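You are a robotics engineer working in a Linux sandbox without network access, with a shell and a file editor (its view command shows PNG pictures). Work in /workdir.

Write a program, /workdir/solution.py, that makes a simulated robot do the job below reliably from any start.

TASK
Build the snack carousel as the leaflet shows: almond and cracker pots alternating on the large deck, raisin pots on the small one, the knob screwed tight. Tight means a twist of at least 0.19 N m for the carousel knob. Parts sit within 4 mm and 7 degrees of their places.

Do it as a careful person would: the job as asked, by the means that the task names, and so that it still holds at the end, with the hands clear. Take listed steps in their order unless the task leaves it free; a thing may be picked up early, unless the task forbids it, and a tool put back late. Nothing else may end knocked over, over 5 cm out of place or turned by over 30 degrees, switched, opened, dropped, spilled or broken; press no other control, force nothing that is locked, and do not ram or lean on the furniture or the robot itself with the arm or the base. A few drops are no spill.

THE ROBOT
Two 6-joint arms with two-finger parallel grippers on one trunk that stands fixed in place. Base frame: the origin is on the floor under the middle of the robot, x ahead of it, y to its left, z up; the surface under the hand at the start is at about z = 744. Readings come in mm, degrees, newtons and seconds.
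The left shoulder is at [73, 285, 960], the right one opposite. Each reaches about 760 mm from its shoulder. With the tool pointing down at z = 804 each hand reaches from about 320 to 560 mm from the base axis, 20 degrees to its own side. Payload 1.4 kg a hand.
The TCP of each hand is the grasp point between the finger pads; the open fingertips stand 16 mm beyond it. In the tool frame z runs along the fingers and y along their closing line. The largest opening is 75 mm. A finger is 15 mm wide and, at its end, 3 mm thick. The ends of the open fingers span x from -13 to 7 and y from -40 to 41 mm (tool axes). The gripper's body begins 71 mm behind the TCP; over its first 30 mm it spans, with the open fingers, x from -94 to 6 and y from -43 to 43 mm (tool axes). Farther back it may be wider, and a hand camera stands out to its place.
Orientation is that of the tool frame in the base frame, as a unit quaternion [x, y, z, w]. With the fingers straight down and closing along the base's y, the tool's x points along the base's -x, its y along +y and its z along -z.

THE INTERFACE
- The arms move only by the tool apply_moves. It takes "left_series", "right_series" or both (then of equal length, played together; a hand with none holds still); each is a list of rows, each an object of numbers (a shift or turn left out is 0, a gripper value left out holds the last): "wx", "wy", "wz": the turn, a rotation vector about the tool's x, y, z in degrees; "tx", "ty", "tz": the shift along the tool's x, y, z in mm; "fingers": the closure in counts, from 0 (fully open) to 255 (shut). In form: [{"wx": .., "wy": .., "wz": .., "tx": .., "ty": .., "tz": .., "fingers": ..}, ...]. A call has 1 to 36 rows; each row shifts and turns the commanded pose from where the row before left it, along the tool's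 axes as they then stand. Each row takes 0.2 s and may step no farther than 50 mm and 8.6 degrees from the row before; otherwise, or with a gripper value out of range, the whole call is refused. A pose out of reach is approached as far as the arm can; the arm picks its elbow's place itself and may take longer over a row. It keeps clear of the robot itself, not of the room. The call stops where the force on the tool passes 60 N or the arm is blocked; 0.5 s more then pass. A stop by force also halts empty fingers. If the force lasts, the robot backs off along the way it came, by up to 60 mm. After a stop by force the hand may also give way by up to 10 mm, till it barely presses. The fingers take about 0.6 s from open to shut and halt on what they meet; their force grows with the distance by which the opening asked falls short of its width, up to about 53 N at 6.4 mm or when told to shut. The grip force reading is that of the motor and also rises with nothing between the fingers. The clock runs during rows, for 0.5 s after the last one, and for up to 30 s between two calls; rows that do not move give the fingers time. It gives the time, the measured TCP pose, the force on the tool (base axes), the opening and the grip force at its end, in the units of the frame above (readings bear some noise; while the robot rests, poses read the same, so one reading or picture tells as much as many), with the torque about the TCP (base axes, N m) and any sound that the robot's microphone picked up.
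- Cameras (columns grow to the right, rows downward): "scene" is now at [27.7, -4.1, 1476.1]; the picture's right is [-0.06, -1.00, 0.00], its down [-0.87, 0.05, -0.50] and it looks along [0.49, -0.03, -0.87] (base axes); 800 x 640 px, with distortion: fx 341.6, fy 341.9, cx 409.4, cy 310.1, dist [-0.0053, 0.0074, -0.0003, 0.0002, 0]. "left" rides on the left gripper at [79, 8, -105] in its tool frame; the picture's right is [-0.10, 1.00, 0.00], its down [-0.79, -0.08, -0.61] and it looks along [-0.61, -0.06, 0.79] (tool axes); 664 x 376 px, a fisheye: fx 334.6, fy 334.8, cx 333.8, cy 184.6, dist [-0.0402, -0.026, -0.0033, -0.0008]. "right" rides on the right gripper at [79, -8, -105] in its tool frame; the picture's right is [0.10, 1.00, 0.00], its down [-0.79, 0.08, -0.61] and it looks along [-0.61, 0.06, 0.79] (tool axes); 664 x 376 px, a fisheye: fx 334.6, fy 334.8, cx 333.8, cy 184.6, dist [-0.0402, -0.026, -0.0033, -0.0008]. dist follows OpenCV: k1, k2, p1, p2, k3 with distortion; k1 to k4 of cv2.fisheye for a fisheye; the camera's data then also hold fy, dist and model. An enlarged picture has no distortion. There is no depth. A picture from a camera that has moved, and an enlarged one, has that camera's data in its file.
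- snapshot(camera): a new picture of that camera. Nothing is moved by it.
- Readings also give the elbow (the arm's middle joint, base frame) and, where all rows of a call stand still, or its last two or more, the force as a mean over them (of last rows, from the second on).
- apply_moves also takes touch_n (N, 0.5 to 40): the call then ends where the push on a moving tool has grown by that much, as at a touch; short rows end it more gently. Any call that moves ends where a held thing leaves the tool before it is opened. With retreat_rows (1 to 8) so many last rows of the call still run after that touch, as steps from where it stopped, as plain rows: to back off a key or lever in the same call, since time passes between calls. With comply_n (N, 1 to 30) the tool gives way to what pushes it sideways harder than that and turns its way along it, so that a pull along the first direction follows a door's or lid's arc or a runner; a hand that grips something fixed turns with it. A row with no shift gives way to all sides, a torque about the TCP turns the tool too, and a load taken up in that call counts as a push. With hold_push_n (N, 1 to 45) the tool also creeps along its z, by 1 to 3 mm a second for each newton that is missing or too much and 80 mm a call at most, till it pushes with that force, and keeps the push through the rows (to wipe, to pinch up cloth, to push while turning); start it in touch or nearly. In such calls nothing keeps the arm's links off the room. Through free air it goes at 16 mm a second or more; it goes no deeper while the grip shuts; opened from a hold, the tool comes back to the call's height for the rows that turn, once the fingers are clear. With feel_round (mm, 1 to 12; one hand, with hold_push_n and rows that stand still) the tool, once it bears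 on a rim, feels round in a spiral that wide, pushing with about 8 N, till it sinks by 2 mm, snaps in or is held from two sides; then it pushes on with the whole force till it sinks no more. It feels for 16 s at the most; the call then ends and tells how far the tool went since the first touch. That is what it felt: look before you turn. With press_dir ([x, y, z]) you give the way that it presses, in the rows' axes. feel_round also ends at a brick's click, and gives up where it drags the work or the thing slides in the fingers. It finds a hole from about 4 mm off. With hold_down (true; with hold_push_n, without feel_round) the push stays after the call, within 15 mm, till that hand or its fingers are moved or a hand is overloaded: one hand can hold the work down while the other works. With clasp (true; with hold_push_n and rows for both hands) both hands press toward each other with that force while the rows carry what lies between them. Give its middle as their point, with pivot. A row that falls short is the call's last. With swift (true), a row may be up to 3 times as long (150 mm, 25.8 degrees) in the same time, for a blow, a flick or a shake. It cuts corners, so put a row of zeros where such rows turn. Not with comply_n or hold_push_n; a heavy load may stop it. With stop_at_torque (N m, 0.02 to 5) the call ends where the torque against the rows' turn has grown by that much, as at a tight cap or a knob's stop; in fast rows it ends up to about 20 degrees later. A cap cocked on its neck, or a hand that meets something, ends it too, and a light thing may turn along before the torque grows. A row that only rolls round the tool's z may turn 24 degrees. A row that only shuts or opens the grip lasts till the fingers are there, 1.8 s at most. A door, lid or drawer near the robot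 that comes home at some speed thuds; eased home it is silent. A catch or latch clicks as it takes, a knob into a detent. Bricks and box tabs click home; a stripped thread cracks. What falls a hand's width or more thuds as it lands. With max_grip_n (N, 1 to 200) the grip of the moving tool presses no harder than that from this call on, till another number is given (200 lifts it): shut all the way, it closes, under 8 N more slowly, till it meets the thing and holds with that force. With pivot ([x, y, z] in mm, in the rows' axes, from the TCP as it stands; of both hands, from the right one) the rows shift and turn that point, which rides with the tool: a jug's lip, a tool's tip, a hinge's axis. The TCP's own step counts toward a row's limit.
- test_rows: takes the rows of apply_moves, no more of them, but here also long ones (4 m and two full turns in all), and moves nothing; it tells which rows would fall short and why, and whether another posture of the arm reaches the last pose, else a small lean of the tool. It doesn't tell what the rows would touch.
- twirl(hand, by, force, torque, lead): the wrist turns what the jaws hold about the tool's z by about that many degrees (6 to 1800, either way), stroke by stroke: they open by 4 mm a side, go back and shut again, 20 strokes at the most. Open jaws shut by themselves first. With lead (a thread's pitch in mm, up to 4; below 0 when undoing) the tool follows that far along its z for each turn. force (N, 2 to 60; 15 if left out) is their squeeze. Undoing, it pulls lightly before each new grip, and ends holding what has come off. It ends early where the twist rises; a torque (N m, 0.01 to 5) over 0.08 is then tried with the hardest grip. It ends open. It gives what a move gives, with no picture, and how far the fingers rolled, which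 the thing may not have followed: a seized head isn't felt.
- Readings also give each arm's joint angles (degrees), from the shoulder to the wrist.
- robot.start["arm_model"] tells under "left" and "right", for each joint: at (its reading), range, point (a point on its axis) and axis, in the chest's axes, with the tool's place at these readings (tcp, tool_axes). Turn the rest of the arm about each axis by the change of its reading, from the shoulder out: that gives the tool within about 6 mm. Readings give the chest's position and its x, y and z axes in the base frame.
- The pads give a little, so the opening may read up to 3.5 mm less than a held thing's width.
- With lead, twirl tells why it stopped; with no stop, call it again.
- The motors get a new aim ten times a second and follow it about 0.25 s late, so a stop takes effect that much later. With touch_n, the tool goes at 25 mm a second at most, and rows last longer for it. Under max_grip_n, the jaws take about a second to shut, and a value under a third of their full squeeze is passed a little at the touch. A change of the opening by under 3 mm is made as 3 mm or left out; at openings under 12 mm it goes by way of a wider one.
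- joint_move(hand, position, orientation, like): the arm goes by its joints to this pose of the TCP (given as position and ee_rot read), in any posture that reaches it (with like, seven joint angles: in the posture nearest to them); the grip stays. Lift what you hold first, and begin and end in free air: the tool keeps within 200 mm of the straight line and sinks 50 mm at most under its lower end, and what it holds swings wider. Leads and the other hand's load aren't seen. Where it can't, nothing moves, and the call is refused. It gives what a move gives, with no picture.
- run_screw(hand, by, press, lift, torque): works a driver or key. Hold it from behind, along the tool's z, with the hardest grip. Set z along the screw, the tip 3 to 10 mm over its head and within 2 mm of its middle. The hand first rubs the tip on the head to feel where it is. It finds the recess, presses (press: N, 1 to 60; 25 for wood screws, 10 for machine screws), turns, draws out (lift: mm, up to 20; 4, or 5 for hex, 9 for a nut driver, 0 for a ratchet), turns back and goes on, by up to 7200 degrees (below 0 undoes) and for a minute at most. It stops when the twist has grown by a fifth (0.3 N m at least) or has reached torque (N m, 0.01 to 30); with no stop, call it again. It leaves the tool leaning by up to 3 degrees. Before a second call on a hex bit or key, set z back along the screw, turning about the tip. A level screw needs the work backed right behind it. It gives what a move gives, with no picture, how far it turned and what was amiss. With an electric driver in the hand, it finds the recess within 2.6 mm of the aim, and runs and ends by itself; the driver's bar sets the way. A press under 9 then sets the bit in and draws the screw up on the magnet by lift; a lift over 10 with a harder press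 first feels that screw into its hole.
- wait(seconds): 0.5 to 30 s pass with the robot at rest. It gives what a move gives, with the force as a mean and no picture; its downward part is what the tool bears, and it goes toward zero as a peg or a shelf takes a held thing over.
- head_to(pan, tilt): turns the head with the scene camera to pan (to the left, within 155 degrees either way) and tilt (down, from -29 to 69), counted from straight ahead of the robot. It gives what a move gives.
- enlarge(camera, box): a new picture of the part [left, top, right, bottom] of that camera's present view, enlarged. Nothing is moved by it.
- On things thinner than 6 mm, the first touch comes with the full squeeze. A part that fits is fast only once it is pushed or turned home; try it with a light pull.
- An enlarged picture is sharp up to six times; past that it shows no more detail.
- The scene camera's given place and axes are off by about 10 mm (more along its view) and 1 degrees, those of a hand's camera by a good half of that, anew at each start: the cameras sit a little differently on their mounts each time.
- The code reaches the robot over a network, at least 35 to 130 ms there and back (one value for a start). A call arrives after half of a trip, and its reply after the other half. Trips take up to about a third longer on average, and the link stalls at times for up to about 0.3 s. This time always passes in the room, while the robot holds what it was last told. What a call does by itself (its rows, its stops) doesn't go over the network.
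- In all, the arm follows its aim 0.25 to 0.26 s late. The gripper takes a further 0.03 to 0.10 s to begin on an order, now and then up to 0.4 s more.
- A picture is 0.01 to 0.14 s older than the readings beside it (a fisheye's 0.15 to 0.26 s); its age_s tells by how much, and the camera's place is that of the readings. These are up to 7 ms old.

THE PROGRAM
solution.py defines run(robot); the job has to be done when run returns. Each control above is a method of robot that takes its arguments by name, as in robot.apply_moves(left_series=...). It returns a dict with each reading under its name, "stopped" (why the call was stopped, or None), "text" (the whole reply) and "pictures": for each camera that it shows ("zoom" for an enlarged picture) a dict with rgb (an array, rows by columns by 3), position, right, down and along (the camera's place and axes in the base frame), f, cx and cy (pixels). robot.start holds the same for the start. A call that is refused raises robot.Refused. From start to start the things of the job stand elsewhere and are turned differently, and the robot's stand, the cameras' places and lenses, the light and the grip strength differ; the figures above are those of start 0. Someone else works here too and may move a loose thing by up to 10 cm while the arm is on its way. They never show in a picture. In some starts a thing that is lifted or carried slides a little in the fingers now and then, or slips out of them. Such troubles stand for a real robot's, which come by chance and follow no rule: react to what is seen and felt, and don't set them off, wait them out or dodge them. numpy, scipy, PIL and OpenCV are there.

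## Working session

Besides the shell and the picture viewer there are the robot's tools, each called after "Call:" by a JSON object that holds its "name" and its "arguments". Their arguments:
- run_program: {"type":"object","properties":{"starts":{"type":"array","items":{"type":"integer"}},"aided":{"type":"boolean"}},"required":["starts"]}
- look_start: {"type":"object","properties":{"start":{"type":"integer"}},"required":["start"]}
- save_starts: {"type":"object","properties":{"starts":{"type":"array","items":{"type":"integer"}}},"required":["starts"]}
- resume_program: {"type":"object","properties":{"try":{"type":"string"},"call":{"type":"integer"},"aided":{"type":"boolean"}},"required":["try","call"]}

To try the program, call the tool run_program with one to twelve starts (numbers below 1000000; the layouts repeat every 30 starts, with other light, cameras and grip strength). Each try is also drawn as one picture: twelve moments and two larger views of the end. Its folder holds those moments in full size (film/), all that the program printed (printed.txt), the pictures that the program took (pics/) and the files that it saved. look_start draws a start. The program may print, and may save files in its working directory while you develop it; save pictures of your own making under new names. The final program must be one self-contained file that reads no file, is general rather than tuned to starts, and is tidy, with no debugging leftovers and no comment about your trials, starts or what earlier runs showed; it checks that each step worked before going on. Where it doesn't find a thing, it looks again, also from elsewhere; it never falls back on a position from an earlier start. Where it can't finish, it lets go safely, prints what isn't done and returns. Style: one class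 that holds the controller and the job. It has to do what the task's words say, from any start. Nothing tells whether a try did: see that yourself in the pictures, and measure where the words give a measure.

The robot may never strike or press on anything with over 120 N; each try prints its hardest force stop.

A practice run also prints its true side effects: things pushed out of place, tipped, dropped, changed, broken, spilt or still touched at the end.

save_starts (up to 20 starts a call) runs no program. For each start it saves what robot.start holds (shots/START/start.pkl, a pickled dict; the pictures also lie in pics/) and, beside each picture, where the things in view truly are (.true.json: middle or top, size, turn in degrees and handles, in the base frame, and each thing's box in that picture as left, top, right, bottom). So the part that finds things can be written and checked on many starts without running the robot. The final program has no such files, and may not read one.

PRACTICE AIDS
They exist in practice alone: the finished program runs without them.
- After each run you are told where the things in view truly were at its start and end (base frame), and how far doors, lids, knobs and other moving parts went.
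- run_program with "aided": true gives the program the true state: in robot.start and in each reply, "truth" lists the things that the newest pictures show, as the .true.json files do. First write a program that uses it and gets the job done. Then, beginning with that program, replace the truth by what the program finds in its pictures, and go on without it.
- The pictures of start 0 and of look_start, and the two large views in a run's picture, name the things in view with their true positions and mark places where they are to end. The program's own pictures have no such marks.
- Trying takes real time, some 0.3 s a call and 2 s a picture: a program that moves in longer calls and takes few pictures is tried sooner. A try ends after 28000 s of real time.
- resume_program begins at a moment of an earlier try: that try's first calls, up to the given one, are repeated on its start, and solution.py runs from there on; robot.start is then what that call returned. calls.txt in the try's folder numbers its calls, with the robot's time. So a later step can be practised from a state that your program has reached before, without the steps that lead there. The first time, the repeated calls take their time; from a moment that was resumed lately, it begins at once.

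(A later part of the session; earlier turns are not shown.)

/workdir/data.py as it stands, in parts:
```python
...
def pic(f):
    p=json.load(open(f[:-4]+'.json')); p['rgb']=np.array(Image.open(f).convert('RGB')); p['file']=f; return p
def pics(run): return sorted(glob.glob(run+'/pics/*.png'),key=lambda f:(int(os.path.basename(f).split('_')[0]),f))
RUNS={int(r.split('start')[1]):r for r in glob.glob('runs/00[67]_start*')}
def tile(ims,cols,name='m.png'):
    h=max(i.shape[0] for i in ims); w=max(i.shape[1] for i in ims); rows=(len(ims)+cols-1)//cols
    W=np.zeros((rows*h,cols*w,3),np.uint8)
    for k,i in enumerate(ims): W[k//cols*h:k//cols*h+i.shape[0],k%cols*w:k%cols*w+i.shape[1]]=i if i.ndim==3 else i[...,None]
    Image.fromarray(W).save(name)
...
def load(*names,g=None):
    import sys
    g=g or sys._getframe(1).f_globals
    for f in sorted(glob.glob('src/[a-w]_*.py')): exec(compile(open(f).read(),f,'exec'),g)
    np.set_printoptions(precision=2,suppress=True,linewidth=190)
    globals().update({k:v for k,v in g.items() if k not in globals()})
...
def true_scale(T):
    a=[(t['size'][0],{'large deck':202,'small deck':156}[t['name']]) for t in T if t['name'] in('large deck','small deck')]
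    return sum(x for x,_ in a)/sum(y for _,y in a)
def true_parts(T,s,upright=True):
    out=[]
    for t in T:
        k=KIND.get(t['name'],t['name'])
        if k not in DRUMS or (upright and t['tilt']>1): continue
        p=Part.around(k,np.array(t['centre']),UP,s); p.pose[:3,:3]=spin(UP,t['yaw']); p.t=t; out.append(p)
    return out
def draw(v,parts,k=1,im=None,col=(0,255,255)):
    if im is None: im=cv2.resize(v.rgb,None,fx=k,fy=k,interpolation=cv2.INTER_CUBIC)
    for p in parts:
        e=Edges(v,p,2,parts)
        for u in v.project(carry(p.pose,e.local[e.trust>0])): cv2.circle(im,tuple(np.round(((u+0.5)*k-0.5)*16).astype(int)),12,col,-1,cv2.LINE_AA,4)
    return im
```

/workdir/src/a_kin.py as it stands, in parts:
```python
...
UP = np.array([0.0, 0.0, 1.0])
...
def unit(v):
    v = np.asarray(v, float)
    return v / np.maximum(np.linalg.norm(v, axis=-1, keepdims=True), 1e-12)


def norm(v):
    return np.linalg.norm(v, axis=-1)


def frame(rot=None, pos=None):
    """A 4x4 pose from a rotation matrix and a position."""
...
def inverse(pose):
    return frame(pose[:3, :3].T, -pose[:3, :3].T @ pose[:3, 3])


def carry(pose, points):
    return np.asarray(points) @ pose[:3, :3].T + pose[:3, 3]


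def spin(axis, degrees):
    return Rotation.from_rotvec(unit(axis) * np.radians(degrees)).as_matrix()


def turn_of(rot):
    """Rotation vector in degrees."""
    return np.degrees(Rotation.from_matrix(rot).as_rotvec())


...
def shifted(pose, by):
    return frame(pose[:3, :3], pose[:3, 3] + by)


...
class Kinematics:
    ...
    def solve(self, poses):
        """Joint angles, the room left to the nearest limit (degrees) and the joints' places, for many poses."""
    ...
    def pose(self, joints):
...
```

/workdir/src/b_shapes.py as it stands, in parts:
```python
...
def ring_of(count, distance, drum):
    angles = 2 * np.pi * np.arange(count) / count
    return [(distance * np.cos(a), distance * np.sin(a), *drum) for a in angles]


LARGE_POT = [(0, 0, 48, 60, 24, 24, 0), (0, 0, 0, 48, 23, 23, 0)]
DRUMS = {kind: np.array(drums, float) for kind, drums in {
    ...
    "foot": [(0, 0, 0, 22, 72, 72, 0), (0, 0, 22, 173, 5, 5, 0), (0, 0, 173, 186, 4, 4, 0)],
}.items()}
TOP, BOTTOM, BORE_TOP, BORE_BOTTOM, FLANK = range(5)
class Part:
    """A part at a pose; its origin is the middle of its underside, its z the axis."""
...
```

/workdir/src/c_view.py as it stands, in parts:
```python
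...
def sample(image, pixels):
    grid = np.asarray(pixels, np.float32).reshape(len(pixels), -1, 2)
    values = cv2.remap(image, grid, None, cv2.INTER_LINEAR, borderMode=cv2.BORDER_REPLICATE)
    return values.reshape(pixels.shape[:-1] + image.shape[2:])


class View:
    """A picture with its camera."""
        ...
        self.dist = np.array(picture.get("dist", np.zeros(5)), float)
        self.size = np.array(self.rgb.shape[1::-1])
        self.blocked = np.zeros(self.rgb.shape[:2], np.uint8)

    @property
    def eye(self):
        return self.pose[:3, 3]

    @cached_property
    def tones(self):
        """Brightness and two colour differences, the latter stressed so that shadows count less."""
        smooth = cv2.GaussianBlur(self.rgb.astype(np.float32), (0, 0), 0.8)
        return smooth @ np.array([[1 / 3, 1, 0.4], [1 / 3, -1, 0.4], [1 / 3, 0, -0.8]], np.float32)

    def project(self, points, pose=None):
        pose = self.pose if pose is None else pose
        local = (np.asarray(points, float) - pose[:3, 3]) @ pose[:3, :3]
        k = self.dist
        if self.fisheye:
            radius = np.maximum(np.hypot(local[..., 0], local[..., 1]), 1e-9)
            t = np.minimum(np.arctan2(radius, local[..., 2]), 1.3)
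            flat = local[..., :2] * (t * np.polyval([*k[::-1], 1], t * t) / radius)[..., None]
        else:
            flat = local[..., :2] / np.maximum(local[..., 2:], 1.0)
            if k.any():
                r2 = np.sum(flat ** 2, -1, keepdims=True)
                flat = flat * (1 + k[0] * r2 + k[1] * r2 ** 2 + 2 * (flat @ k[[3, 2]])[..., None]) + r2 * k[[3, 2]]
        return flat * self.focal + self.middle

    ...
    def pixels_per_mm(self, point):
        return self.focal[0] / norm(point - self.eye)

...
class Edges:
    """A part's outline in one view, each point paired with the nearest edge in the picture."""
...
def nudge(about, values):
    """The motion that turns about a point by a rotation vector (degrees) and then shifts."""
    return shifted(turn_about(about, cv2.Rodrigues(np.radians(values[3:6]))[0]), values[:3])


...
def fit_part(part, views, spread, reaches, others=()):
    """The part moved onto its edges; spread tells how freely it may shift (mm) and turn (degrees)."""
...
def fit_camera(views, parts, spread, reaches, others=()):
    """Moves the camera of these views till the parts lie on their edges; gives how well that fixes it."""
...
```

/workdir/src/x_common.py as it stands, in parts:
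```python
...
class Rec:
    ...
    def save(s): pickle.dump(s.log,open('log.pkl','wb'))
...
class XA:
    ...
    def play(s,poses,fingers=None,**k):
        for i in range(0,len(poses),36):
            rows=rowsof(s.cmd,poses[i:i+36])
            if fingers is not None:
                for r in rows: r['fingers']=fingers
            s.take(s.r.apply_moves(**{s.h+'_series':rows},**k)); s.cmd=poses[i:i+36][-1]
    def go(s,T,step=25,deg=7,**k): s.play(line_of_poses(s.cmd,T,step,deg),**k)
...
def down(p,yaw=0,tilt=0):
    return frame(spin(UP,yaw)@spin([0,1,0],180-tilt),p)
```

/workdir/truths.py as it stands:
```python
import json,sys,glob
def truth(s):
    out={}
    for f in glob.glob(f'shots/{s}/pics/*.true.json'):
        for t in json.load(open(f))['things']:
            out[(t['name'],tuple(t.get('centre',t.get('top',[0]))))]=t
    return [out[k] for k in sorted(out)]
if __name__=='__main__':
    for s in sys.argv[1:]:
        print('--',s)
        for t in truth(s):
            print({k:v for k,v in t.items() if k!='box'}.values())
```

View /workdir/m.png

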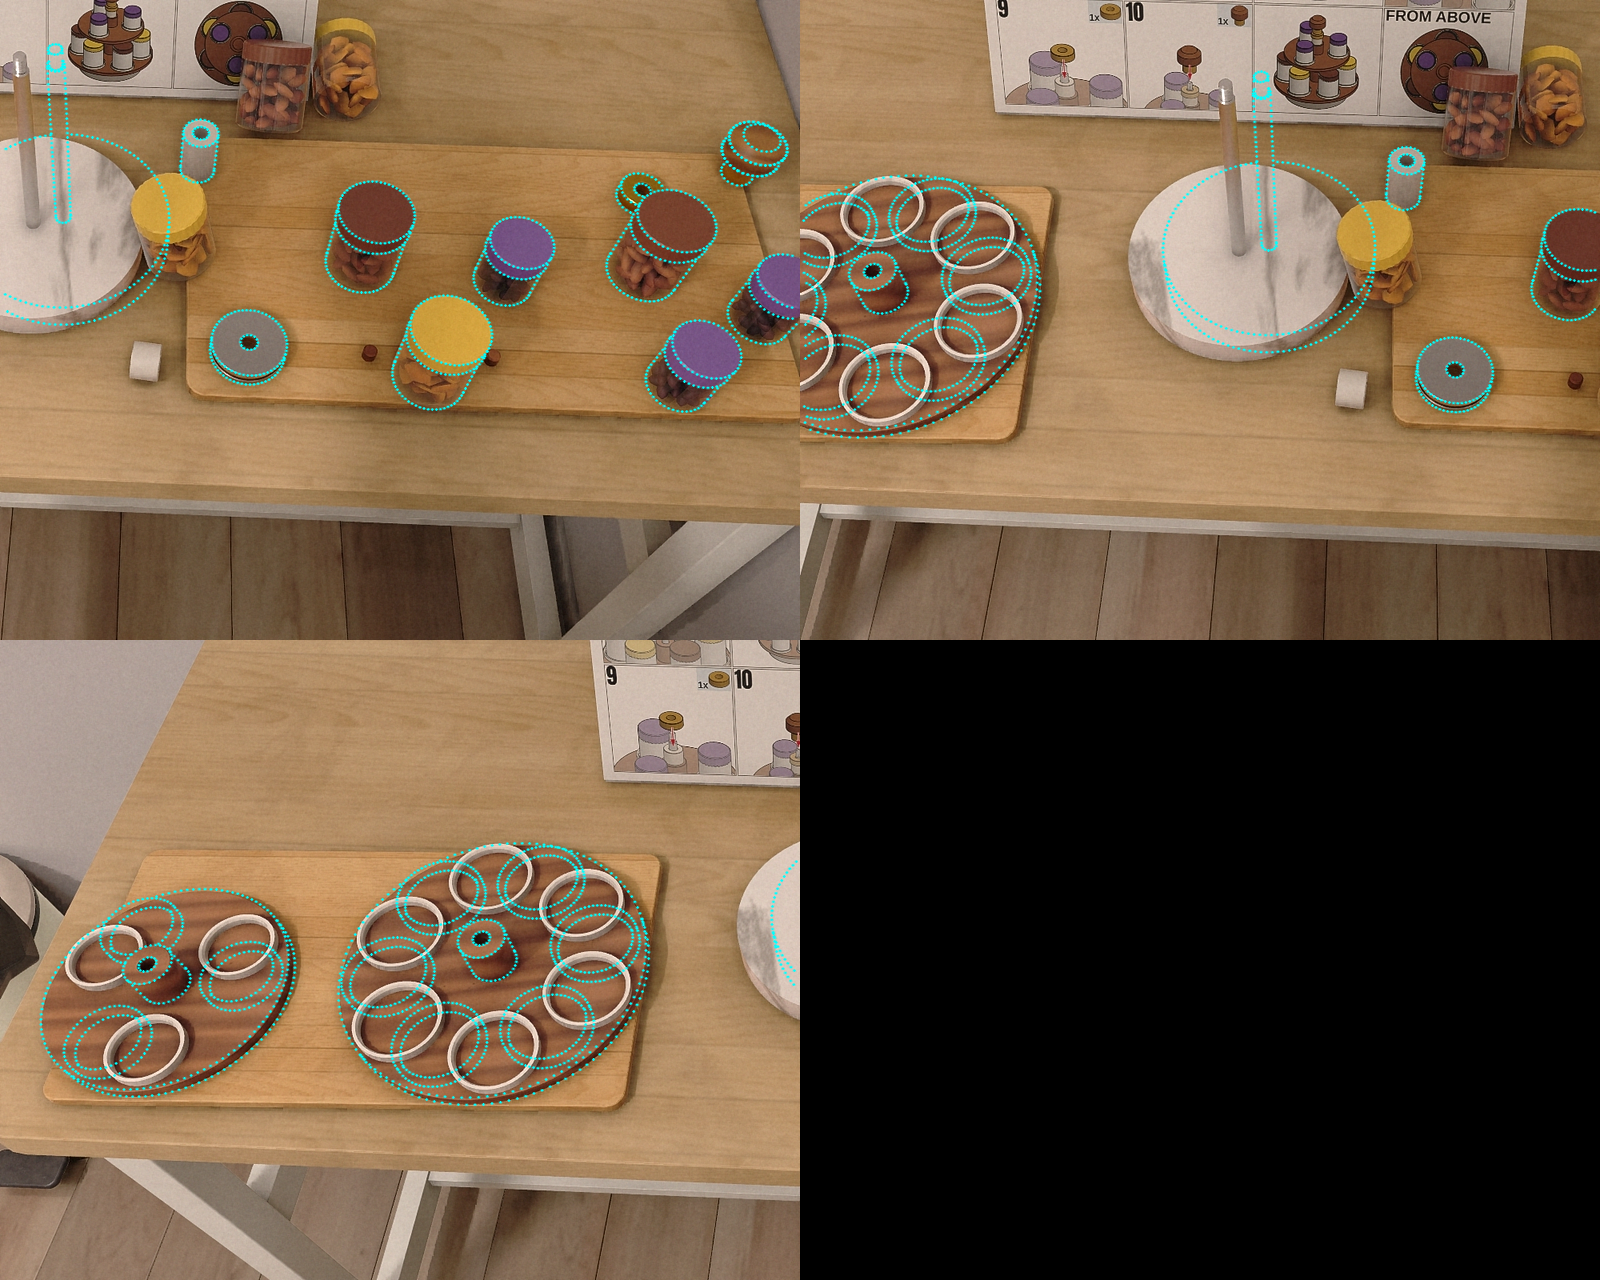

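```bash
cd /workdir; python3 - <<'E'
s=open('src/c_view.py').read()
s=s.replace('''    def project(self, points, pose=None):''','''    @cached_property
    def grain(self):
        """Edge strength (0 to 1) times the cosine and sine of twice the edge normal's direction."""
        dx, dy = (cv2.Sobel(self.tones, cv2.CV_32F, i, 1 - i, scale=1 / 8) for i in (1, 0))
        grain = np.dstack([np.sum(dx * dx - dy * dy, 2), np.sum(2 * dx * dy, 2)])
        grain = cv2.GaussianBlur(grain, (0, 0), 1.2) / (self.tones[..., :1] + 25) ** 2
        return grain / (norm(grain)[..., None] + 0.03 ** 2)

    def project(self, points, pose=None):''')
s+='''def doubled(normals):
    return np.stack([normals[..., 0] ** 2 - normals[..., 1] ** 2, 2 * normals[..., 0] * normals[..., 1]], -1)


def swing_camera(view, parts, degrees, count=1):
    """The camera poses, turned by up to so many degrees, at which the parts' outlines meet edges best."""
    found = [(part, Edges(view, part, 1, parts, 7 / view.pixels_per_mm(part.middle))) for part in parts]
    points = np.vstack([carry(part.pose, edges.local[edges.trust > 0.45]) for part, edges in found])
    wanted = doubled(np.vstack([edges.normals[edges.trust > 0.45] for _, edges in found]))
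    if not len(points):
        return [view.pose]
    step = max(0.5, degrees / 12)
    grain = cv2.GaussianBlur(view.grain * (view.blocked == 0)[..., None], (0, 0), np.radians(step) * view.focal[0] / 2)
    steps = np.arange(-degrees, degrees + 1e-3, step)
    turns = np.stack(np.meshgrid(steps, steps, steps[::2]), -1).reshape(-1, 3)
    turns = turns[norm(turns) <= degrees * 1.01] @ view.pose[:3, :3].T
    pixels = view.project(points)
    slopes = np.stack([view.project(points, nudge(view.eye, np.eye(6)[3 + i]) @ view.pose) - pixels for i in range(3)])
    scores = np.concatenate([np.einsum("tpk,pk->t", sample(grain, pixels + np.tensordot(chunk, slopes, 1)), wanted)
                             for chunk in np.array_split(turns, 8)])
    poses = []
    for _ in range(count):
        turn = turns[scores.argmax()]
        poses.append(nudge(view.eye, np.r_[0, 0, 0, turn]) @ view.pose)
        scores[norm(turns - turn) < 2.5] = -np.inf
    return poses


'''
open('src/c_view.py','w').write(s)
s=open('data.py').read()
s=s.replace("spin(UP,t['yaw'])","spin(UP,t['yaw']+90)")
open('data.py','w').write(s)
E
cat > fitall.py <<'E'
from data import *; load()
import sys,time
def support(v,P):
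    E=[Edges(v,p,2,P) for p in P]; return sum(e.support()*(e.trust.sum()+4) for e in E)/(1+sum(e.trust.sum() for e in E))
OUT={}
for s in sorted(RUNS):
    t0=time.time()
    T=truth(s); sc=true_scale(T); P=true_parts(T,sc); F=pics(RUNS[s]); V=[View(pic(f)) for f in F[4:8]]
    L=pickle.load(open(RUNS[s]+'/log.pkl','rb')); recs=[]; last=None
    for n,k,r in L[1:]:
        if 'left_position' in r: last=r
        if r['pictures']: recs.append((k['camera'],last))
    C0=V[0].pose
    Q=[p for p in P if p.kind not in DECKS]
    C=swing_camera(V[1],Q,3)[0]
    for v in V: v.pose=C
    fit_camera(V,Q,[10]*3+[2]*3,[8,4,2])
    for i,p in enumerate(P):
        if p.kind in DECKS:
            c=[p.at(p.pose@frame(spin(UP,a))) for a in (0,30,60,90)]; P[i]=max(c,key=lambda p:Edges(V[3],p,8).support(6))
    fit_camera(V,P,[10]*3+[2]*3,[8,4,2,2])
    zt=[p for p in P if p.kind=='large deck'][0].pose[2,3]-9*sc
    v=V[2]; best=(-1e9,); g=cv2.GaussianBlur(v.grain,(0,0),2.5)
    for x in (450,510,570):
      for y in (-60,0,60):
        f=Part('foot',frame(None,[x,y,zt]),sc); e=Edges(v,f,1); m=e.tags[:,0]==0
        d=np.stack(np.meshgrid(np.arange(-30,31,2.),np.arange(-30,31,2.),[0]),-1).reshape(-1,3)
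        S=np.einsum('tpk,pk->t',sample(g,v.project(carry(f.pose,e.local[m])+d[:,None])),doubled(e.normals[m]))
        if S.max()>best[0]: best=(S.max(),f.at(shifted(f.pose,d[S.argmax()])))
    foot=fit_part(best[1],V[1:3],[10,10,0,0,0,0],[8,4,2,2],P); P.append(foot)
    print(s,'scene',V[0].eye-C0[:3,3],turn_of(V[0].pose[:3,:3]@C0[:3,:3].T),'foot',foot.middle,'%.2f'%support(V[1],P))
    out=dict(parts=[(p.kind,p.pose) for p in P],scale=sc,views=[(f,'scene',V[0].pose,None,1) for f in F[4:8]])
    for f,(cam,r) in zip(F[8:],recs[5:]):
        v=View(pic(f)); C0=v.pose
        v.blocked=cv2.dilate(cv2.morphologyEx(((v.tones[...,0]<62)&(norm(v.tones[...,1:])<16)).astype(np.uint8),cv2.MORPH_OPEN,np.ones((9,9))),np.ones((9,9)))
        if v.fisheye:
            res=[]
            for C in swing_camera(v,P,8,3):
                v.pose=C; fit_camera([v],P,[10]*3+[3]*3,[10,6,4,2,2]); res.append((support(v,P),v.pose))
                if res[-1][0]>0.6: break
            sup,v.pose=max(res,key=lambda a:a[0]); prev=v.pose; fresh=True
        elif fresh:
            v.pose=prev; fit_camera([v],P,[3]*3+[1]*3,[4,2,2]); sup=support(v,P); fresh=False
        else: continue
        Tr=frame(Rotation.from_quat(r[cam+'_ee_rot']).as_matrix(),r[cam+'_position']); Tt=v.pose@inverse(C0)@Tr
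        if s in(12,13,14): print('   ',cam[0],'fz'[1-v.fisheye],'%.2f'%sup,'dcam',v.eye-C0[:3,3],'dtcp',Tt[:3,3]-Tr[:3,3],'rot',turn_of(v.pose[:3,:3]@C0[:3,:3].T),'rot tool',turn_of(Tr[:3,:3].T@Tt[:3,:3]))
        out['views'].append((f,cam,v.pose,r,sup))
    OUT[s]=out
pickle.dump(OUT,open('fits.pkl','wb'))
E
time python3 fitall.py
```

```text
0 scene [ -4.74 -11.36   0.98] [ 0.44 -0.32 -0.1 ] foot [458.05  17.94 832.91] 0.73
1 scene [ 9.09 -7.32 -4.73] [-0.15  0.35 -1.67] foot [492.72  -2.35 834.36] 0.72
2 scene [ 2.25 16.82  0.21] [0.57 0.14 0.03] foot [502.95 -24.66 819.64] 0.69
3 scene [  1.32  -4.87 -14.2 ] [ 0.09  0.35 -0.24] foot [527.21  55.64 820.55] 0.78
4 scene [-14.36  -9.72  -5.71] [-0.21 -1.34  0.21] foot [493.74   0.27 827.64] 0.72
5 scene [-5.54 -6.62 29.61] [-0.4   0.72  0.77] foot [465.8   -7.68 831.63] 0.67
6 scene [-1.03  1.29  9.51] [ 0.85 -0.45  0.34] foot [512.82  47.47 836.73] 0.73
7 scene [-4.9   2.83  3.  ] [-0.73  0.49  0.06] foot [527.34 -28.27 829.82] 0.75
8 scene [ 8.03 -1.87 -5.39] [0.64 0.11 0.99] foot [537.99  74.95 836.46] 0.76
9 scene [-13.01  -4.99  16.88] [ 0.21 -0.14 -0.98] foot [488.97   1.5  835.81] 0.75
10 scene [  7.19  -7.69 -11.68] [-0.43  0.23 -0.36] foot [595.39 -21.91 824.46] 0.72
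11 scene [ -3.99   3.92 -18.25] [ 0.4   1.07 -0.48] foot [507.5    0.87 839.09] 0.71
12 scene [ 2.14  3.36 12.49] [ 0.44  0.81 -0.09] foot [451.55 -28.22 834.  ] 0.70
    r f 0.74 dcam [ 2.56 -0.54  0.99] dtcp [-2.39 -0.43 -2.59] rot [-0.75  2.6   1.12] rot tool [ 0.77  2.59 -1.12]
    r f 0.71 dcam [ 4.18 -2.69  2.16] dtcp [-2.32 -1.99 -4.87] rot [-0.79  4.1   1.14] rot tool [ 0.54  4.1  -1.29]
    r f 0.67 dcam [ 4.33 -3.76  0.6 ] dtcp [-0.46 -6.7  -3.34] rot [-2.1   2.02  1.05] rot tool [ 0.32  2.9  -1.04]
    r f 0.65 dcam [ 0.5  -2.69 -3.05] dtcp [-2.39 -5.07 -4.22] rot [-2.11  1.97  1.18] rot tool [ 2.81  0.66 -1.18]
    r f 0.61 dcam [ 2.53 -5.57 -4.6 ] dtcp [ -0.43  -8.95 -10.1 ] rot [-2.93  1.33  0.76] rot tool [ 0.91  3.01 -1.03]
    r z 0.48 dcam [ 2.6  -5.78 -4.4 ] dtcp [-0.27 -8.98 -9.68] rot [-2.93  1.15  0.89] rot tool [ 0.99  2.88 -1.18]
    l f 0.65 dcam [ 8.35 -0.64  7.76] dtcp [4.26 3.8  4.68] rot [-1.11  2.36  4.88] rot tool [ 1.1   2.36 -4.89]
    l z 0.54 dcam [10.1   0.22  7.64] dtcp [5.32 4.39 4.1 ] rot [-1.35  2.73  5.03] rot tool [ 1.33  2.73 -5.04]
    l f 0.77 dcam [ 7.15 -1.59  8.06] dtcp [ 4.29 -0.62  6.26] rot [-2.49  0.65  4.28] rot tool [ 2.11  1.49 -4.27]
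    l z 0.77 dcam [7.54 0.22 9.05] dtcp [4.31 0.25 6.8 ] rot [-3.01  0.86  4.32] rot tool [ 2.52  1.87 -4.32]
    l f 0.67 dcam [-2.55  7.6   0.91] dtcp [-0.87 11.08 -0.82] rot [-1.05  2.59  4.17] rot tool [ 1.45  1.09 -4.68]
    l z 0.52 dcam [-4.85  9.32  0.7 ] dtcp [-2.62 12.57 -0.39] rot [-1.11  2.11  4.04] rot tool [ 1.2   0.71 -4.48]
13 scene [ 9.61  2.14 -7.  ] [0.17 0.28 0.67] foot [515.87  30.62 833.  ] 0.73
    r f 0.81 dcam [-5.17  0.57  6.84] dtcp [-2.95  0.71  8.6 ] rot [ 0.79 -1.17 -0.91] rot tool [-0.8  -1.16  0.91]
    r f 0.81 dcam [-5.71 -0.55  6.85] dtcp [-4.41 -0.1   8.45] rot [ 1.03 -0.83 -0.6 ] rot tool [-0.88 -0.83  0.81]
    r f 0.79 dcam [-6.42 -1.11  5.89] dtcp [-4.11 -0.63  7.45] rot [ 0.81 -0.74 -0.97] rot tool [-0.14 -1.09  0.97]
    r f 0.72 dcam [-3.15  3.32  5.7 ] dtcp [-1.87  3.46  6.56] rot [ 0.82 -1.04 -1.05] rot tool [-1.23 -0.49  1.05]
    r f 0.70 dcam [-8.55  1.02  7.27] dtcp [-7.45  0.69  7.89] rot [ 0.4  -0.06 -0.74] rot tool [-0.04 -0.32  0.78]
    r z 0.64 dcam [-8.12 -0.03  9.11] dtcp [-7.34 -0.27  9.54] rot [ 0.47  0.18 -0.75] rot tool [-0.25 -0.2   0.84]
    l f 0.69 dcam [-0.21  3.4  -5.12] dtcp [ 6.5  -0.59  0.65] rot [-1.42 -3.84 -1.  ] rot tool [ 1.43 -3.83  1.02]
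    l z 0.55 dcam [ 1.37  3.55 -3.42] dtcp [ 7.27 -0.39  1.65] rot [-1.41 -3.37 -0.98] rot tool [ 1.43 -3.36  0.99]
    l f 0.66 dcam [-0.6   9.1  -3.39] dtcp [6.74 7.41 2.06] rot [ 0.04 -3.88 -1.25] rot tool [ 1.28 -3.67  1.23]
    l z 0.65 dcam [-1.72 10.49 -3.28] dtcp [5.87 7.83 2.19] rot [-0.19 -3.95 -1.65] rot tool [ 1.53 -3.65  1.62]
    l f 0.68 dcam [ -2.6   -4.91 -10.91] dtcp [  0.3  -10.54  -2.33] rot [-3.34 -3.15 -0.94] rot tool [ 0.38 -4.59  0.86]
    l z 0.58 dcam [ -1.36  -4.99 -11.18] dtcp [  1.09 -10.89  -2.73] rot [-3.38 -3.01 -1.12] rot tool [ 0.55 -4.52  1.01]
14 scene [ -3.17 -10.21   1.63] [0.35 0.56 0.7 ] foot [463.95  49.01 839.73] 0.76
    r f 0.79 dcam [1.75 6.89 7.04] dtcp [0.95 2.38 6.18] rot [-0.9   0.55 -2.05] rot tool [0.91 0.54 2.04]
    r f 0.80 dcam [-0.19  8.57  7.58] dtcp [-1.09  3.65  6.21] rot [-0.68  0.75 -2.25] rot tool [1.13 0.76 2.06]
    r f 0.76 dcam [-2.28  7.85  7.41] dtcp [-0.81  3.46  5.9 ] rot [-1.32  0.24 -1.98] rot tool [0.86 1.02 1.99]
    r f 0.69 dcam [4.5  5.14 4.09] dtcp [4.09 0.64 5.33] rot [-1.12 -0.44 -1.96] rot tool [ 0.73 -0.94  1.96]
    r f 0.68 dcam [-7.78  4.61  5.02] dtcp [-4.46  0.63  4.12] rot [-0.9  -0.25 -2.22] rot tool [1.35 0.45 1.95]
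    r z 0.55 dcam [-8.32  3.58  5.85] dtcp [-5.07 -0.35  4.93] rot [-0.95 -0.28 -2.13] rot tool [1.38 0.46 1.84]
    l f 0.62 dcam [-3.67 -0.43  1.36] dtcp [-3.36  1.64  1.49] rot [ 1.24 -0.18 -0.16] rot tool [-1.24 -0.18  0.16]
    l z 0.48 dcam [-1.47  0.29  1.84] dtcp [-2.21  2.21  1.19] rot [1.04 0.4  0.  ] rot tool [-1.04  0.4   0.  ]
    l f 0.74 dcam [-1.91 -6.82  5.54] dtcp [-3.69 -5.58  4.53] rot [ 0.85  1.01 -0.24] rot tool [-1.14  0.66  0.25]
    l z 0.73 dcam [-0.56 -3.94  7.77] dtcp [-3.07 -4.01  5.97] rot [ 0.48  1.5  -0.73] rot tool [-0.97  1.25  0.74]
    l f 0.65 dcam [-2.72  1.89  2.78] dtcp [-2.53  4.77  0.33] rot [ 1.89 -0.04  0.1 ] rot tool [-1.35  1.3   0.25]
    l z 0.60 dcam [-1.55  1.61  1.1 ] dtcp [-1.71  4.16 -1.36] rot [ 1.81  0.05 -0.07] rot tool [-1.2   1.31  0.39]
16 scene [-0.38 -5.39  7.98] [ 0.   -0.35 -1.53] foot [459.9   25.13 834.54] 0.75
18 scene [-10.09  -5.89  25.73] [ 0.06  1.31 -0.15] foot [455.71  29.41 825.  ] 0.75
20 scene [-7.88 -8.6  17.76] [ 0.38  0.82 -0.49] foot [537.17  83.15 834.45] 0.75
22 scene [-5.32 -2.86  0.11] [-0.34  0.98 -0.94] foot [496.46  48.45 836.18] 0.76
23 scene [ 7.09 -7.14 -7.31] [ 0.46  0.53 -0.39] foot [479.73  70.02 830.09] 0.77
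24 scene [-1.28 -4.89  4.22] [-0.78 -0.07 -0.23] foot [532.81 -21.43 840.37] 0.74
25 scene [ 2.14 -6.05  9.23] [-0.06 -0.33 -0.81] foot [563.53  37.21 828.09] 0.78
26 scene [ -9.82 -10.87  17.65] [ 0.51 -0.29 -1.08] foot [516.25 -31.57 836.27] 0.74
27 scene [-4.55  4.12 -3.39] [ 0.45 -0.39 -0.35] foot [526.08 -89.44 823.09] 0.65
real	1m2.591s
user	1m15.037s
sys	0m0.415s
```

```bash
cd /workdir; cat > ba.py <<'E'
from data import *; load()
import sys
OUT=pickle.load(open('fits.pkl','rb'))
starts=[s for s in OUT if s>=12]
G={}
def gi(key): return G.setdefault(key,len(G))
NG=140; gv=np.zeros(NG)
ST={}
for s in starts:
    o=OUT[s]; P=[Part(k,p,o['scale']) for k,p in o['parts']]; V=[]; cams=[]
    for f,cam,pose,r,sup in o['views']:
        if sup<0.42: continue
        v=View(pic(f)); v.pose=pose; v.cam=cam; v.r=r; v.file=f
        if cam!='scene': v.blocked=cv2.dilate(cv2.morphologyEx(((v.tones[...,0]<62)&(norm(v.tones[...,1:])<16)).astype(np.uint8),cv2.MORPH_OPEN,np.ones((9,9))),np.ones((9,9)))
        key=(cam,r['t'] if r else 0)
        if key not in cams: cams.append(key)
        else: v.pose=V[-1].pose
        v.ci=cams.index(key); v.ii=['scene0','right1','right0','left1','left0'].index(cam+str(int(v.fisheye))); v.zoom=v.focal[0]/(334.6 if cam!='scene' else 360); V.append(v)
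    ST[s]=dict(P=P,V=V,nc=len(cams),x=np.zeros(6*len(cams)+4*len(P)+20+1))
for it in range(7):
    HG=np.eye(NG)/1.5**2; bG=-gv/1.5**2; keep={}; RES=[]
    for s,S in ST.items():
        P,V,nc,x=S['P'],S['V'],S['nc'],S['x']; n=len(x); H=np.zeros((n+NG,n+NG)); b=np.zeros(n+NG)
        for v in V:
            for j,p in enumerate(P):
                def adj(local,tags,p=p):
                    D=p.drums; c=D[tags[:,0],:2]; rad=np.c_[unit(local[:,:2]-c),np.zeros(len(c))]; J={}
                    for d,e in set(map(tuple,tags[:,:2])):
                        m=((tags[:,0]==d)&(tags[:,1]==e))[:,None]; k=p.kind.replace('cracker','almond'); dd=int(min(d,2) if p.kind in DECKS else d)
                        kk=gi((k,dd,'bore' if e in(2,3) else 'r' if k!='knob' or dd in(0,3) else 'r%d'%e)); J[kk]=J.get(kk,0)+m*rad
                        if e<4 and not (e%2==0 and abs(D[d,3]-p.height)<0.01 and k!='foot') and not (e%2==1 and D[d,2]==0): kk=gi((k,dd,'z%d'%(1-e%2))); J[kk]=J.get(kk,0)+m*UP
                        if p.kind in DECKS and d>=2: kk=gi((k,dd,'dist')); J[kk]=J.get(kk,0)+m*np.c_[unit(c),np.zeros(len(c))]
                    return J
                class PP(Part):
                    def outline(self,eye,sp):
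                        l,t,g=Part.outline(self,eye,sp)
                        return l+sum(gv[k]*a for k,a in adj(l,g).items()),t,g
                e=Edges(v,PP(p.kind,p.pose,p.scale),(4 if it<3 else 2),[q for q in P if q is not p])
                if len(e.local)<5: continue
                X=carry(p.pose,e.local); u=v.project(X); g=np.stack([np.sum((v.project(X+0.01*np.eye(3)[i])-u)*e.normals,1)/0.01 for i in range(3)],1)
                miss=-e.offsets; w=e.weights/(1+(miss/(2 if it<3 else 0.8))**2)**2; RES.append(miss[e.weights>0.6])
                cols=list(range(6*v.ci,6*v.ci+6))+list(range(6*nc+4*j,6*nc+4*j+4))+list(range(n-21+4*v.ii,n-17+4*v.ii))+[n-1]
                du=u-v.middle; rr=np.sum((du/v.focal)**2,1); rad=np.sum(du*e.normals,1)
                J=[-g,-np.radians(np.cross(X-v.eye,g)),g,np.radians(np.cross(X-p.middle,g))[:,2:],rad[:,None]/100,e.normals*v.zoom,(rad*rr)[:,None]/100,np.sum(g*(X-p.middle),1)[:,None]/100]
                for k,a in adj(e.local,e.tags).items(): cols.append(n+k); J.append(np.sum(g*(a@p.pose[:3,:3].T),1)[:,None])
                J=np.hstack(J); H[np.ix_(cols,cols)]+=J.T@(J*w[:,None]); b[cols]-=J.T@(w*miss)
        pr=np.concatenate([np.full(6*nc,1e-4)]+[[1/0.7**2]*3+[1] if p.kind!='foot' else [1e-3,1e-3,2,1] for p in P]+[[1/9,1/100,1/100,1/9 if i in(1,3) else 1e4] for i in range(5)]+[[1/0.5**2]])
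        A=H[:n,:n]+np.diag(pr); bl=b[:n]-pr*x; Ai=np.linalg.inv(A); B=H[:n,n:]
        HG+=H[n:,n:]-B.T@Ai@B; bG+=b[n:]-B.T@Ai@bl; keep[s]=(Ai,B,bl)
    dg=np.linalg.solve(HG,bG); gv+=dg; print(it,np.median(np.abs(np.concatenate(RES))))
    for s,S in ST.items():
        Ai,B,bl=keep[s]; d=Ai@(bl-B@dg); S['x']+=d; nc=S['nc']
        for v in S['V']:
            v.pose=nudge(v.eye,d[6*v.ci:6*v.ci+6])@v.pose; k=d[-21+4*v.ii:][:4]; v.focal=v.focal*(1+k[0]/100); v.middle=v.middle+k[1:3]*v.zoom
            if v.fisheye: v.dist[0]+=k[3]/100
        for j,p in enumerate(S['P']):
            k=d[6*nc+4*j:][:4]; p.pose=nudge(p.middle,np.r_[k[:3],0,0,k[3]])@p.pose; m=p.middle; p.scale*=1+d[-1]/100; p.pose=shifted(p.pose,m-p.middle)
for s,S in ST.items(): print(s,*[S['x'][-21+4*i:][:4 if i in (1,3) else 3].round(1) for i in range(5)],S['x'][-1:])
sd=np.sqrt(np.diag(np.linalg.inv(HG)))
print('; '.join('%s %d %s %.2f'%(*k,gv[i]) for k,i in sorted(G.items()) if sd[i]<0.4))
pickle.dump({s:dict(parts=[(p.kind,p.pose) for p in S['P']],scale=S['P'][0].scale,views=[(v.file,v.cam,v.pose,v.r,1) for v in S['V']],intr=S['x'][-21:-1]) for s,S in ST.items()},open('fits2.pkl','wb'))
E
time python3 ba.py
```

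```text
0 0.8157527223229408
1 0.5280136242508888
2 0.34959228336811066
3 0.26325527112931013
4 0.23540237173438072
5 0.22133152093738317
6 0.21219518408179283
12 [ 0.5 -0.6 -1.4] [ 0.2 -0.1  0.  -0. ] [-0.   0.3 -0. ] [ 0.2 -0.2 -0.4 -0.1] [0.2 0.2 0. ] [-1.43]
13 [ 0.9 -0.7 -1.3] [ 0.3  0.4  0.4 -0.2] [0.1 0.9 0.6] [ 0.1 -0.3 -0.4 -0.1] [-0.   0.2  0. ] [-1.17]
14 [ 0.3 -0.8 -0.9] [ 0.5  0.2  0.6 -0.2] [0.2 0.7 0.8] [ 0.3 -0.2 -0.2 -0.3] [0.2 0.2 0.2] [-1.53]
16 [ 0.4 -0.4 -0.7] [ 0.2  0.5  0.3 -0.1] [0.1 1.  0.5] [ 0.3 -0.2 -0.5 -0.2] [ 0.2  0.2 -0.1] [-1.29]
18 [ 0.3 -0.3 -0.7] [ 0.3 -0.1  0.1 -0.2] [0.2 0.4 0.1] [ 0.2 -0.2 -0.7 -0.2] [ 0.1  0.3 -0.3] [-1.36]
20 [ 0.6 -0.6 -1.1] [ 0.4 -0.2  0.2 -0.2] [0.3 0.2 0.5] [ 0.1 -0.2 -0.4 -0. ] [0.1 0.3 0. ] [-1.3]
22 [ 0.6 -0.7 -1.1] [ 0.3  0.1  0.2 -0.2] [0.2 0.6 0.6] [ 0.1 -0.3 -0.3  0. ] [0.  0.1 0.2] [-1.15]
23 [-0.1 -0.6 -0.7] [ 0.3 -0.2  0.3 -0.2] [0.1 0.3 0.6] [ 0.2 -0.2 -0.7 -0.1] [ 0.1  0.2 -0.4] [-1.28]
24 [-0.5  0.5  0.7] [ 0.  -0.4 -0.2 -0.1] [-0.2 -0.  -0.1] [ 0.6 -0.6  0.2 -0.3] [ 0.6 -0.1  0.7] [-1.33]
25 [-0.4 -0.5  0.1] [ 0.1  0.1  0.2 -0.2] [-0.2  0.5  0.3] [ 0.2 -0.  -0.4 -0.2] [ 0.1  0.5 -0. ] [-1.31]
26 [-0.  -0.5  0.2] [ 0.3  0.1  0.1 -0.1] [0.1 0.5 0.3] [ 0.2 -0.1 -0.6 -0.1] [ 0.2  0.3 -0.1] [-1.18]
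27 [-0.7 -0.1  1.7] [ 0.2 -0.2 -0.  -0. ] [ 0.   0.1 -0. ] [ 0.4 -0.2 -0.3 -0.3] [0.3 0.3 0.1] [-1.44]
almond pot 0 r 0.27; almond pot 0 z0 0.78; almond pot 1 r 0.66; bearing 0 bore -0.13; bearing 0 r 0.22; collar 0 bore -0.04; collar 0 r -0.03; foot 0 r 4.07; foot 0 z1 -1.82; foot 1 r -0.02; foot 1 z0 -1.75; foot 1 z1 1.68; foot 2 r 0.21; foot 2 z0 0.84; foot 2 z1 0.29; knob 0 r 0.09; knob 0 z0 -2.19; knob 0 z1 0.13; knob 1 r0 1.20; knob 1 r1 0.19; knob 1 r4 0.68; knob 1 z0 0.01; knob 2 r0 -0.04; knob 2 r4 1.97; knob 2 z1 -2.43; knob 3 r 0.52; large deck 0 r 1.36; large deck 0 z1 -2.81; large deck 1 bore -0.04; large deck 1 r 0.12; large deck 1 z0 -1.95; large deck 2 bore 0.30; large deck 2 dist 2.97; large deck 2 r -0.01; large deck 2 z0 -2.31; large deck 2 z1 -2.17; long spacer 0 bore -0.18; long spacer 0 r 0.12; raisin pot 0 r 0.20; raisin pot 0 z0 0.72; raisin pot 1 r -0.50; short spacer 0 bore -0.12; short spacer 0 r 0.03; small deck 0 r 1.01; small deck 0 z1 -2.60; small deck 1 bore -0.10; small deck 1 r 0.14; small deck 1 z0 -1.81; small deck 2 bore 0.18; small deck 2 dist 0.71; small deck 2 r -0.06; small deck 2 z0 -2.04; small deck 2 z1 -1.95
real	0m46.724s
user	1m0.744s
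sys	0m0.723s
```

```bash
cd /workdir; python3 - <<'E'
import re
s=open('src/b_shapes.py').read()
a=s.index('LARGE_POT ='); b=s.index('}.items()}')
s=s[:a]+'''LARGE_POT = [(0, 0, 48, 60, 24, 24, 0), (0, 0, 0, 48, 23.2, 23.2, 0)]
DRUMS = {kind: np.array(drums, float) for kind, drums in {
    "almond pot": LARGE_POT,
    "cracker pot": LARGE_POT,
    "raisin pot": [(0, 0, 34.2, 46, 20, 20, 0), (0, 0, 0, 34.2, 19, 19, 0)],
    "bearing": [(0, 0, 0, 12, 23.9, 23.9, 5.3)],
    "long spacer": [(0, 0, 0, 40, 12, 12, 5.3)],
    "short spacer": [(0, 0, 0, 18, 12, 12, 5.3)],
    "collar": [(0, 0, 0, 9.4, 14.3, 14.3, 5.35)],
    "knob": [(0, 0, 19.5, 34, 19, 19, 0), (0, 0, 34, 40, 19, 13, 0), (0, 0, 14, 19.5, 12.5, 19, 0),
             (0, 0, 0, 14, 11, 11, 4.3)],
    "large deck": [(0, 0, 0, 7.4, 101, 101, 5.35), (0, 0, 7.9, 38, 15, 15, 5.35),
                   *ring_of(6, 70, (7.8, 13.8, 28.55, 28.55, 25.45))],
    "small deck": [(0, 0, 0, 7.4, 78, 78, 5.35), (0, 0, 7.9, 34, 15, 15, 5.35),
                   *ring_of(3, 50, (7.8, 13.8, 24.55, 24.55, 21.45))],
    "foot": [(0, 0, 0, 20, 75, 75, 0), (0, 0, 20, 172, 5, 5, 0), (0, 0, 172, 184, 4, 4, 0)],
'''+s[b:]
open('src/b_shapes.py','w').write(s)
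E
cat > src/x3.py <<'E'
def jgo(a,q):
    q0=a.K.solve(a.cmd[None])[0][0]; n=int(np.abs(np.array(q)-q0).sum()/7)+1
    a.play([a.K.pose(q0+(np.array(q)-q0)*(i+1)/n) for i in range(n)])
def run(robot):
    robot=Rec(robot); a=XA(robot,'right'); b=XA(robot,'left')
    b.go(down([230,330,990])); 
    PARK=[-15,-38,92,80,90,0]
    jgo(a,PARK); jgo(b,PARK)
    v=View(robot.snapshot(camera='scene')['pictures']['scene'])
    for y in (-450,-170,110,400):
        c=v.project(np.array([485,y,760.])); h=v.focal[0]*0.26
        robot.enlarge(camera='scene',box=[int(c[0]-h*1.25),int(c[1]-h),int(c[0]+h*1.25),int(c[1]+h)])
    rng=np.random.default_rng(1)
    for arm,sg,N in ((a,-1,34),(b,1,24)):
        jgo(arm,arm.K.solve(down([400,300*sg,920])[None])[0][0])
        k=0
        while k<N:
            P=down([rng.uniform(340,600),sg*rng.uniform(170,380),rng.uniform(880,960)],-sg*rng.uniform(-60,80),rng.uniform(-25,25))
            if arm is b and k%2: P=shifted(arm.cmd,rng.normal(0,3,3))
            q,room,_=arm.K.solve(P[None]); c=carry(P,[80,0,-105]); d=unit(P[:3,3]-c); hit=c+d*(760-c[2])/d[2]
            if room[0]<4 or not(380<hit[0]<660 and 50<sg*hit[1]<450) or sg*c[1]<140 or _[0,3,1]<-450 or c[1]<-470 or sg*_[0,3,1]<160: continue
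            arm.go(P); robot.wait(seconds=0.5); robot.snapshot(camera=arm.h); k+=1
        jgo(arm,PARK)
    for n,k,r in robot.log:
        if 'leant' in r['text'] or r['stopped']: print(r['text'])
    robot.save()
E
cat src/a_kin.py src/x_common.py src/x_view.py src/x3.py > solution.py
```

```text
(no output)
```

Call:
{"name": "run_program", "arguments": {"starts": [19,21,15,29]}}

```text
start 19: the program ran to its end; ended at 204 s after 186 calls; force stops 0; side effects: none; picture: runs/008_start19/film.png
truly, at the start (base frame, mm): thrust bearing middle [387.0, -204.0, 751.0], turned -80.0 degrees; large deck middle [352.0, 250.0, 765.0], turned -93.0 degrees; almond pot middle [497.0, -280.0, 777.0], turned -10.0 degrees; cracker pot middle [579.0, -255.0, 777.0], turned 20.0 degrees; almond pot middle [581.0, -425.0, 777.0], turned 130.0 degrees; cracker pot middle [591.0, -323.0, 777.0], turned 36.0 degrees; almond pot middle [388.0, -385.0, 777.0], turned -61.0 degrees; cracker pot middle [463.0, -191.0, 777.0], turned -150.0 degrees; long spacer middle [401.0, -287.0, 766.0], turned -80.0 degrees; small deck middle [421.0, 462.0, 763.0], turned -30.0 degrees; raisin pot middle [622.0, -514.0, 769.0], turned -107.0 degrees; raisin pot middle [491.0, -356.0, 769.0], turned -70.0 degrees; raisin pot middle [455.0, -491.0, 769.0], turned -171.0 degrees; short spacer middle [515.0, -151.0, 754.0], turned 135.0 degrees; brass collar middle [475.0, -427.0, 750.0], turned 31.0 degrees; carousel knob middle [554.0, -491.0, 766.0], turned 56.0 degrees
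truly, at the end (base frame, mm): thrust bearing middle [387.0, -204.0, 751.0], turned -80.0 degrees; large deck middle [352.0, 250.0, 765.0], turned -93.0 degrees; almond pot middle [497.0, -280.0, 777.0], turned -10.0 degrees; cracker pot middle [579.0, -255.0, 777.0], turned 20.0 degrees; almond pot middle [581.0, -425.0, 777.0], turned 130.0 degrees; cracker pot middle [591.0, -323.0, 777.0], turned 36.0 degrees; almond pot middle [388.0, -385.0, 777.0], turned -61.0 degrees; cracker pot middle [463.0, -191.0, 777.0], turned -150.0 degrees; long spacer middle [401.0, -287.0, 766.0], turned -80.0 degrees; small deck middle [421.0, 462.0, 763.0], turned -30.0 degrees; raisin pot middle [622.0, -514.0, 769.0], turned -107.0 degrees; raisin pot middle [491.0, -356.0, 769.0], turned -70.0 degrees; raisin pot middle [455.0, -491.0, 769.0], turned -171.0 degrees; short spacer middle [515.0, -151.0, 754.0], turned 135.0 degrees; brass collar middle [475.0, -427.0, 750.0], turned 31.0 degrees; carousel knob middle [554.0, -491.0, 766.0], turned 56.0 degrees

start 21: the program ran to its end; ended at 215 s after 186 calls; force stops 0; side effects: none; picture: runs/008_start21/film.png
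truly, at the start (base frame, mm): thrust bearing middle [346.0, -172.0, 762.0], turned -108.0 degrees; large deck middle [438.0, 205.0, 775.0], turned -20.0 degrees; almond pot middle [556.0, -206.0, 780.0], turned 178.0 degrees; cracker pot middle [513.0, -136.0, 777.0], turned -87.0 degrees; almond pot middle [285.0, -291.0, 777.0], turned -108.0 degrees; cracker pot middle [543.0, -334.0, 780.0], turned 116.0 degrees; almond pot middle [454.0, -297.0, 785.0], turned -158.0 degrees; cracker pot middle [421.0, -183.0, 785.0], turned 167.0 degrees; long spacer middle [539.0, -257.0, 767.0], turned -122.0 degrees; small deck middle [525.0, 452.0, 773.0], turned -86.0 degrees; raisin pot middle [441.0, -519.0, 779.0], turned -36.0 degrees; raisin pot middle [401.0, -394.0, 779.0], turned -17.0 degrees; raisin pot middle [369.0, -509.0, 779.0], turned -28.0 degrees; short spacer middle [391.0, -324.0, 765.0], turned 179.0 degrees; brass collar middle [324.0, -441.0, 761.0], turned 84.0 degrees; carousel knob middle [487.0, -432.0, 776.0], turned 174.0 degrees
truly, at the end (base frame, mm): thrust bearing middle [346.0, -172.0, 762.0], turned -108.0 degrees; large deck middle [438.0, 205.0, 775.0], turned -20.0 degrees; almond pot middle [556.0, -206.0, 780.0], turned 178.0 degrees; cracker pot middle [513.0, -136.0, 777.0], turned -87.0 degrees; almond pot middle [285.0, -291.0, 777.0], turned -108.0 degrees; cracker pot middle [543.0, -334.0, 780.0], turned 116.0 degrees; almond pot middle [454.0, -297.0, 785.0], turned -158.0 degrees; cracker pot middle [421.0, -183.0, 785.0], turned 167.0 degrees; long spacer middle [539.0, -257.0, 767.0], turned -122.0 degrees; small deck middle [525.0, 452.0, 773.0], turned -86.0 degrees; raisin pot middle [441.0, -519.0, 779.0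], turned -36.0 degrees; raisin pot middle [401.0, -394.0, 779.0], turned -17.0 degrees; raisin pot middle [369.0, -509.0, 779.0], turned -28.0 degrees; short spacer middle [391.0, -324.0, 765.0], turned 179.0 degrees; brass collar middle [324.0, -441.0, 761.0], turned 84.0 degrees; carousel knob middle [487.0, -432.0, 776.0], turned 174.0 degrees

start 15: the program ran to its end; ended at 195 s after 186 calls; force stops 0; side effects: none; picture: runs/008_start15/film.png
truly, at the start (base frame, mm): thrust bearing middle [393.0, -286.0, 756.0], turned -6.0 degrees; large deck middle [498.0, 210.0, 768.0], turned 89.0 degrees; almond pot middle [536.0, -250.0, 778.0], turned -2.0 degrees; cracker pot middle [533.0, -324.0, 778.0], turned 38.0 degrees; almond pot middle [542.0, -565.0, 778.0], turned 101.0 degrees; cracker pot middle [530.0, -398.0, 778.0], turned 78.0 degrees; almond pot middle [465.0, -321.0, 778.0], turned -122.0 degrees; cracker pot middle [468.0, -248.0, 778.0], turned -162.0 degrees; long spacer middle [584.0, -167.0, 760.0], turned -141.0 degrees; small deck middle [396.0, 412.0, 766.0], turned -6.0 degrees; raisin pot middle [410.0, -595.0, 767.0], turned -6.0 degrees; raisin pot middle [373.0, -154.0, 763.0], turned -121.0 degrees; raisin pot middle [459.0, -469.0, 772.0], turned -42.0 degrees; short spacer middle [398.0, -377.0, 758.0], turned 143.0 degrees; brass collar middle [389.0, -501.0, 754.0], turned 123.0 degrees; carousel knob middle [519.0, -492.0, 769.0], turned -23.0 degrees
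truly, at the end (base frame, mm): thrust bearing middle [393.0, -286.0, 756.0], turned -6.0 degrees; large deck middle [498.0, 210.0, 768.0], turned 89.0 degrees; almond pot middle [536.0, -250.0, 778.0], turned -2.0 degrees; cracker pot middle [533.0, -324.0, 778.0], turned 38.0 degrees; almond pot middle [542.0, -565.0, 778.0], turned 101.0 degrees; cracker pot middle [530.0, -398.0, 778.0], turned 78.0 degrees; almond pot middle [465.0, -321.0, 778.0], turned -122.0 degrees; cracker pot middle [468.0, -248.0, 778.0], turned -162.0 degrees; long spacer middle [584.0, -167.0, 760.0], turned -141.0 degrees; small deck middle [396.0, 412.0, 766.0], turned -6.0 degrees; raisin pot middle [410.0, -595.0, 767.0], turned -6.0 degrees; raisin pot middle [373.0, -154.0, 763.0], turned -121.0 degrees; raisin pot middle [459.0, -469.0, 772.0], turned -42.0 degrees; short spacer middle [398.0, -377.0, 758.0], turned 143.0 degrees; brass collar middle [389.0, -501.0, 754.0], turned 123.0 degrees; carousel knob middle [519.0, -492.0, 769.0], turned -23.0 degrees

start 29: the program ran to its end; ended at 198 s after 186 calls; force stops 0; side effects: none; picture: runs/008_start29/film.png
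truly, at the start (base frame, mm): thrust bearing middle [459.0, -243.0, 759.0], turned 170.0 degrees; large deck middle [489.0, 106.0, 773.0], turned 82.0 degrees; almond pot middle [308.0, -419.0, 784.0], turned 11.0 degrees; cracker pot middle [537.0, -221.0, 781.0], turned -91.0 degrees; almond pot middle [479.0, -513.0, 784.0], turned 114.0 degrees; cracker pot middle [349.0, -269.0, 784.0], turned -71.0 degrees; almond pot middle [504.0, -367.0, 784.0], turned -29.0 degrees; cracker pot middle [514.0, -303.0, 784.0], turned 176.0 degrees; long spacer middle [349.0, -162.0, 765.0], turned 179.0 degrees; small deck middle [550.0, 344.0, 771.0], turned 58.0 degrees; raisin pot middle [491.0, -607.0, 777.0], turned 45.0 degrees; raisin pot middle [402.0, -362.0, 777.0], turned -104.0 degrees; raisin pot middle [356.0, -506.0, 777.0], turned -87.0 degrees; short spacer middle [375.0, -208.0, 758.0], turned 10.0 degrees; brass collar middle [347.0, -566.0, 758.0], turned -77.0 degrees; carousel knob middle [416.0, -595.0, 774.0], turned -33.0 degrees
truly, at the end (base frame, mm): thrust bearing middle [459.0, -243.0, 759.0], turned 170.0 degrees; large deck middle [489.0, 106.0, 773.0], turned 82.0 degrees; almond pot middle [308.0, -419.0, 784.0], turned 11.0 degrees; cracker pot middle [537.0, -221.0, 781.0], turned -91.0 degrees; almond pot middle [479.0, -513.0, 784.0], turned 114.0 degrees; cracker pot middle [349.0, -269.0, 784.0], turned -71.0 degrees; almond pot middle [504.0, -367.0, 784.0], turned -29.0 degrees; cracker pot middle [514.0, -303.0, 784.0], turned 176.0 degrees; long spacer middle [349.0, -162.0, 765.0], turned 179.0 degrees; small deck middle [550.0, 344.0, 771.0], turned 58.0 degrees; raisin pot middle [491.0, -607.0, 777.0], turned 45.0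 degrees; raisin pot middle [402.0, -362.0, 777.0], turned -104.0 degrees; raisin pot middle [356.0, -506.0, 777.0], turned -87.0 degrees; short spacer middle [375.0, -208.0, 758.0], turned 10.0 degrees; brass collar middle [347.0, -566.0, 758.0], turned -77.0 degrees; carousel knob middle [416.0, -595.0, 774.0], turned -33.0 degrees
```

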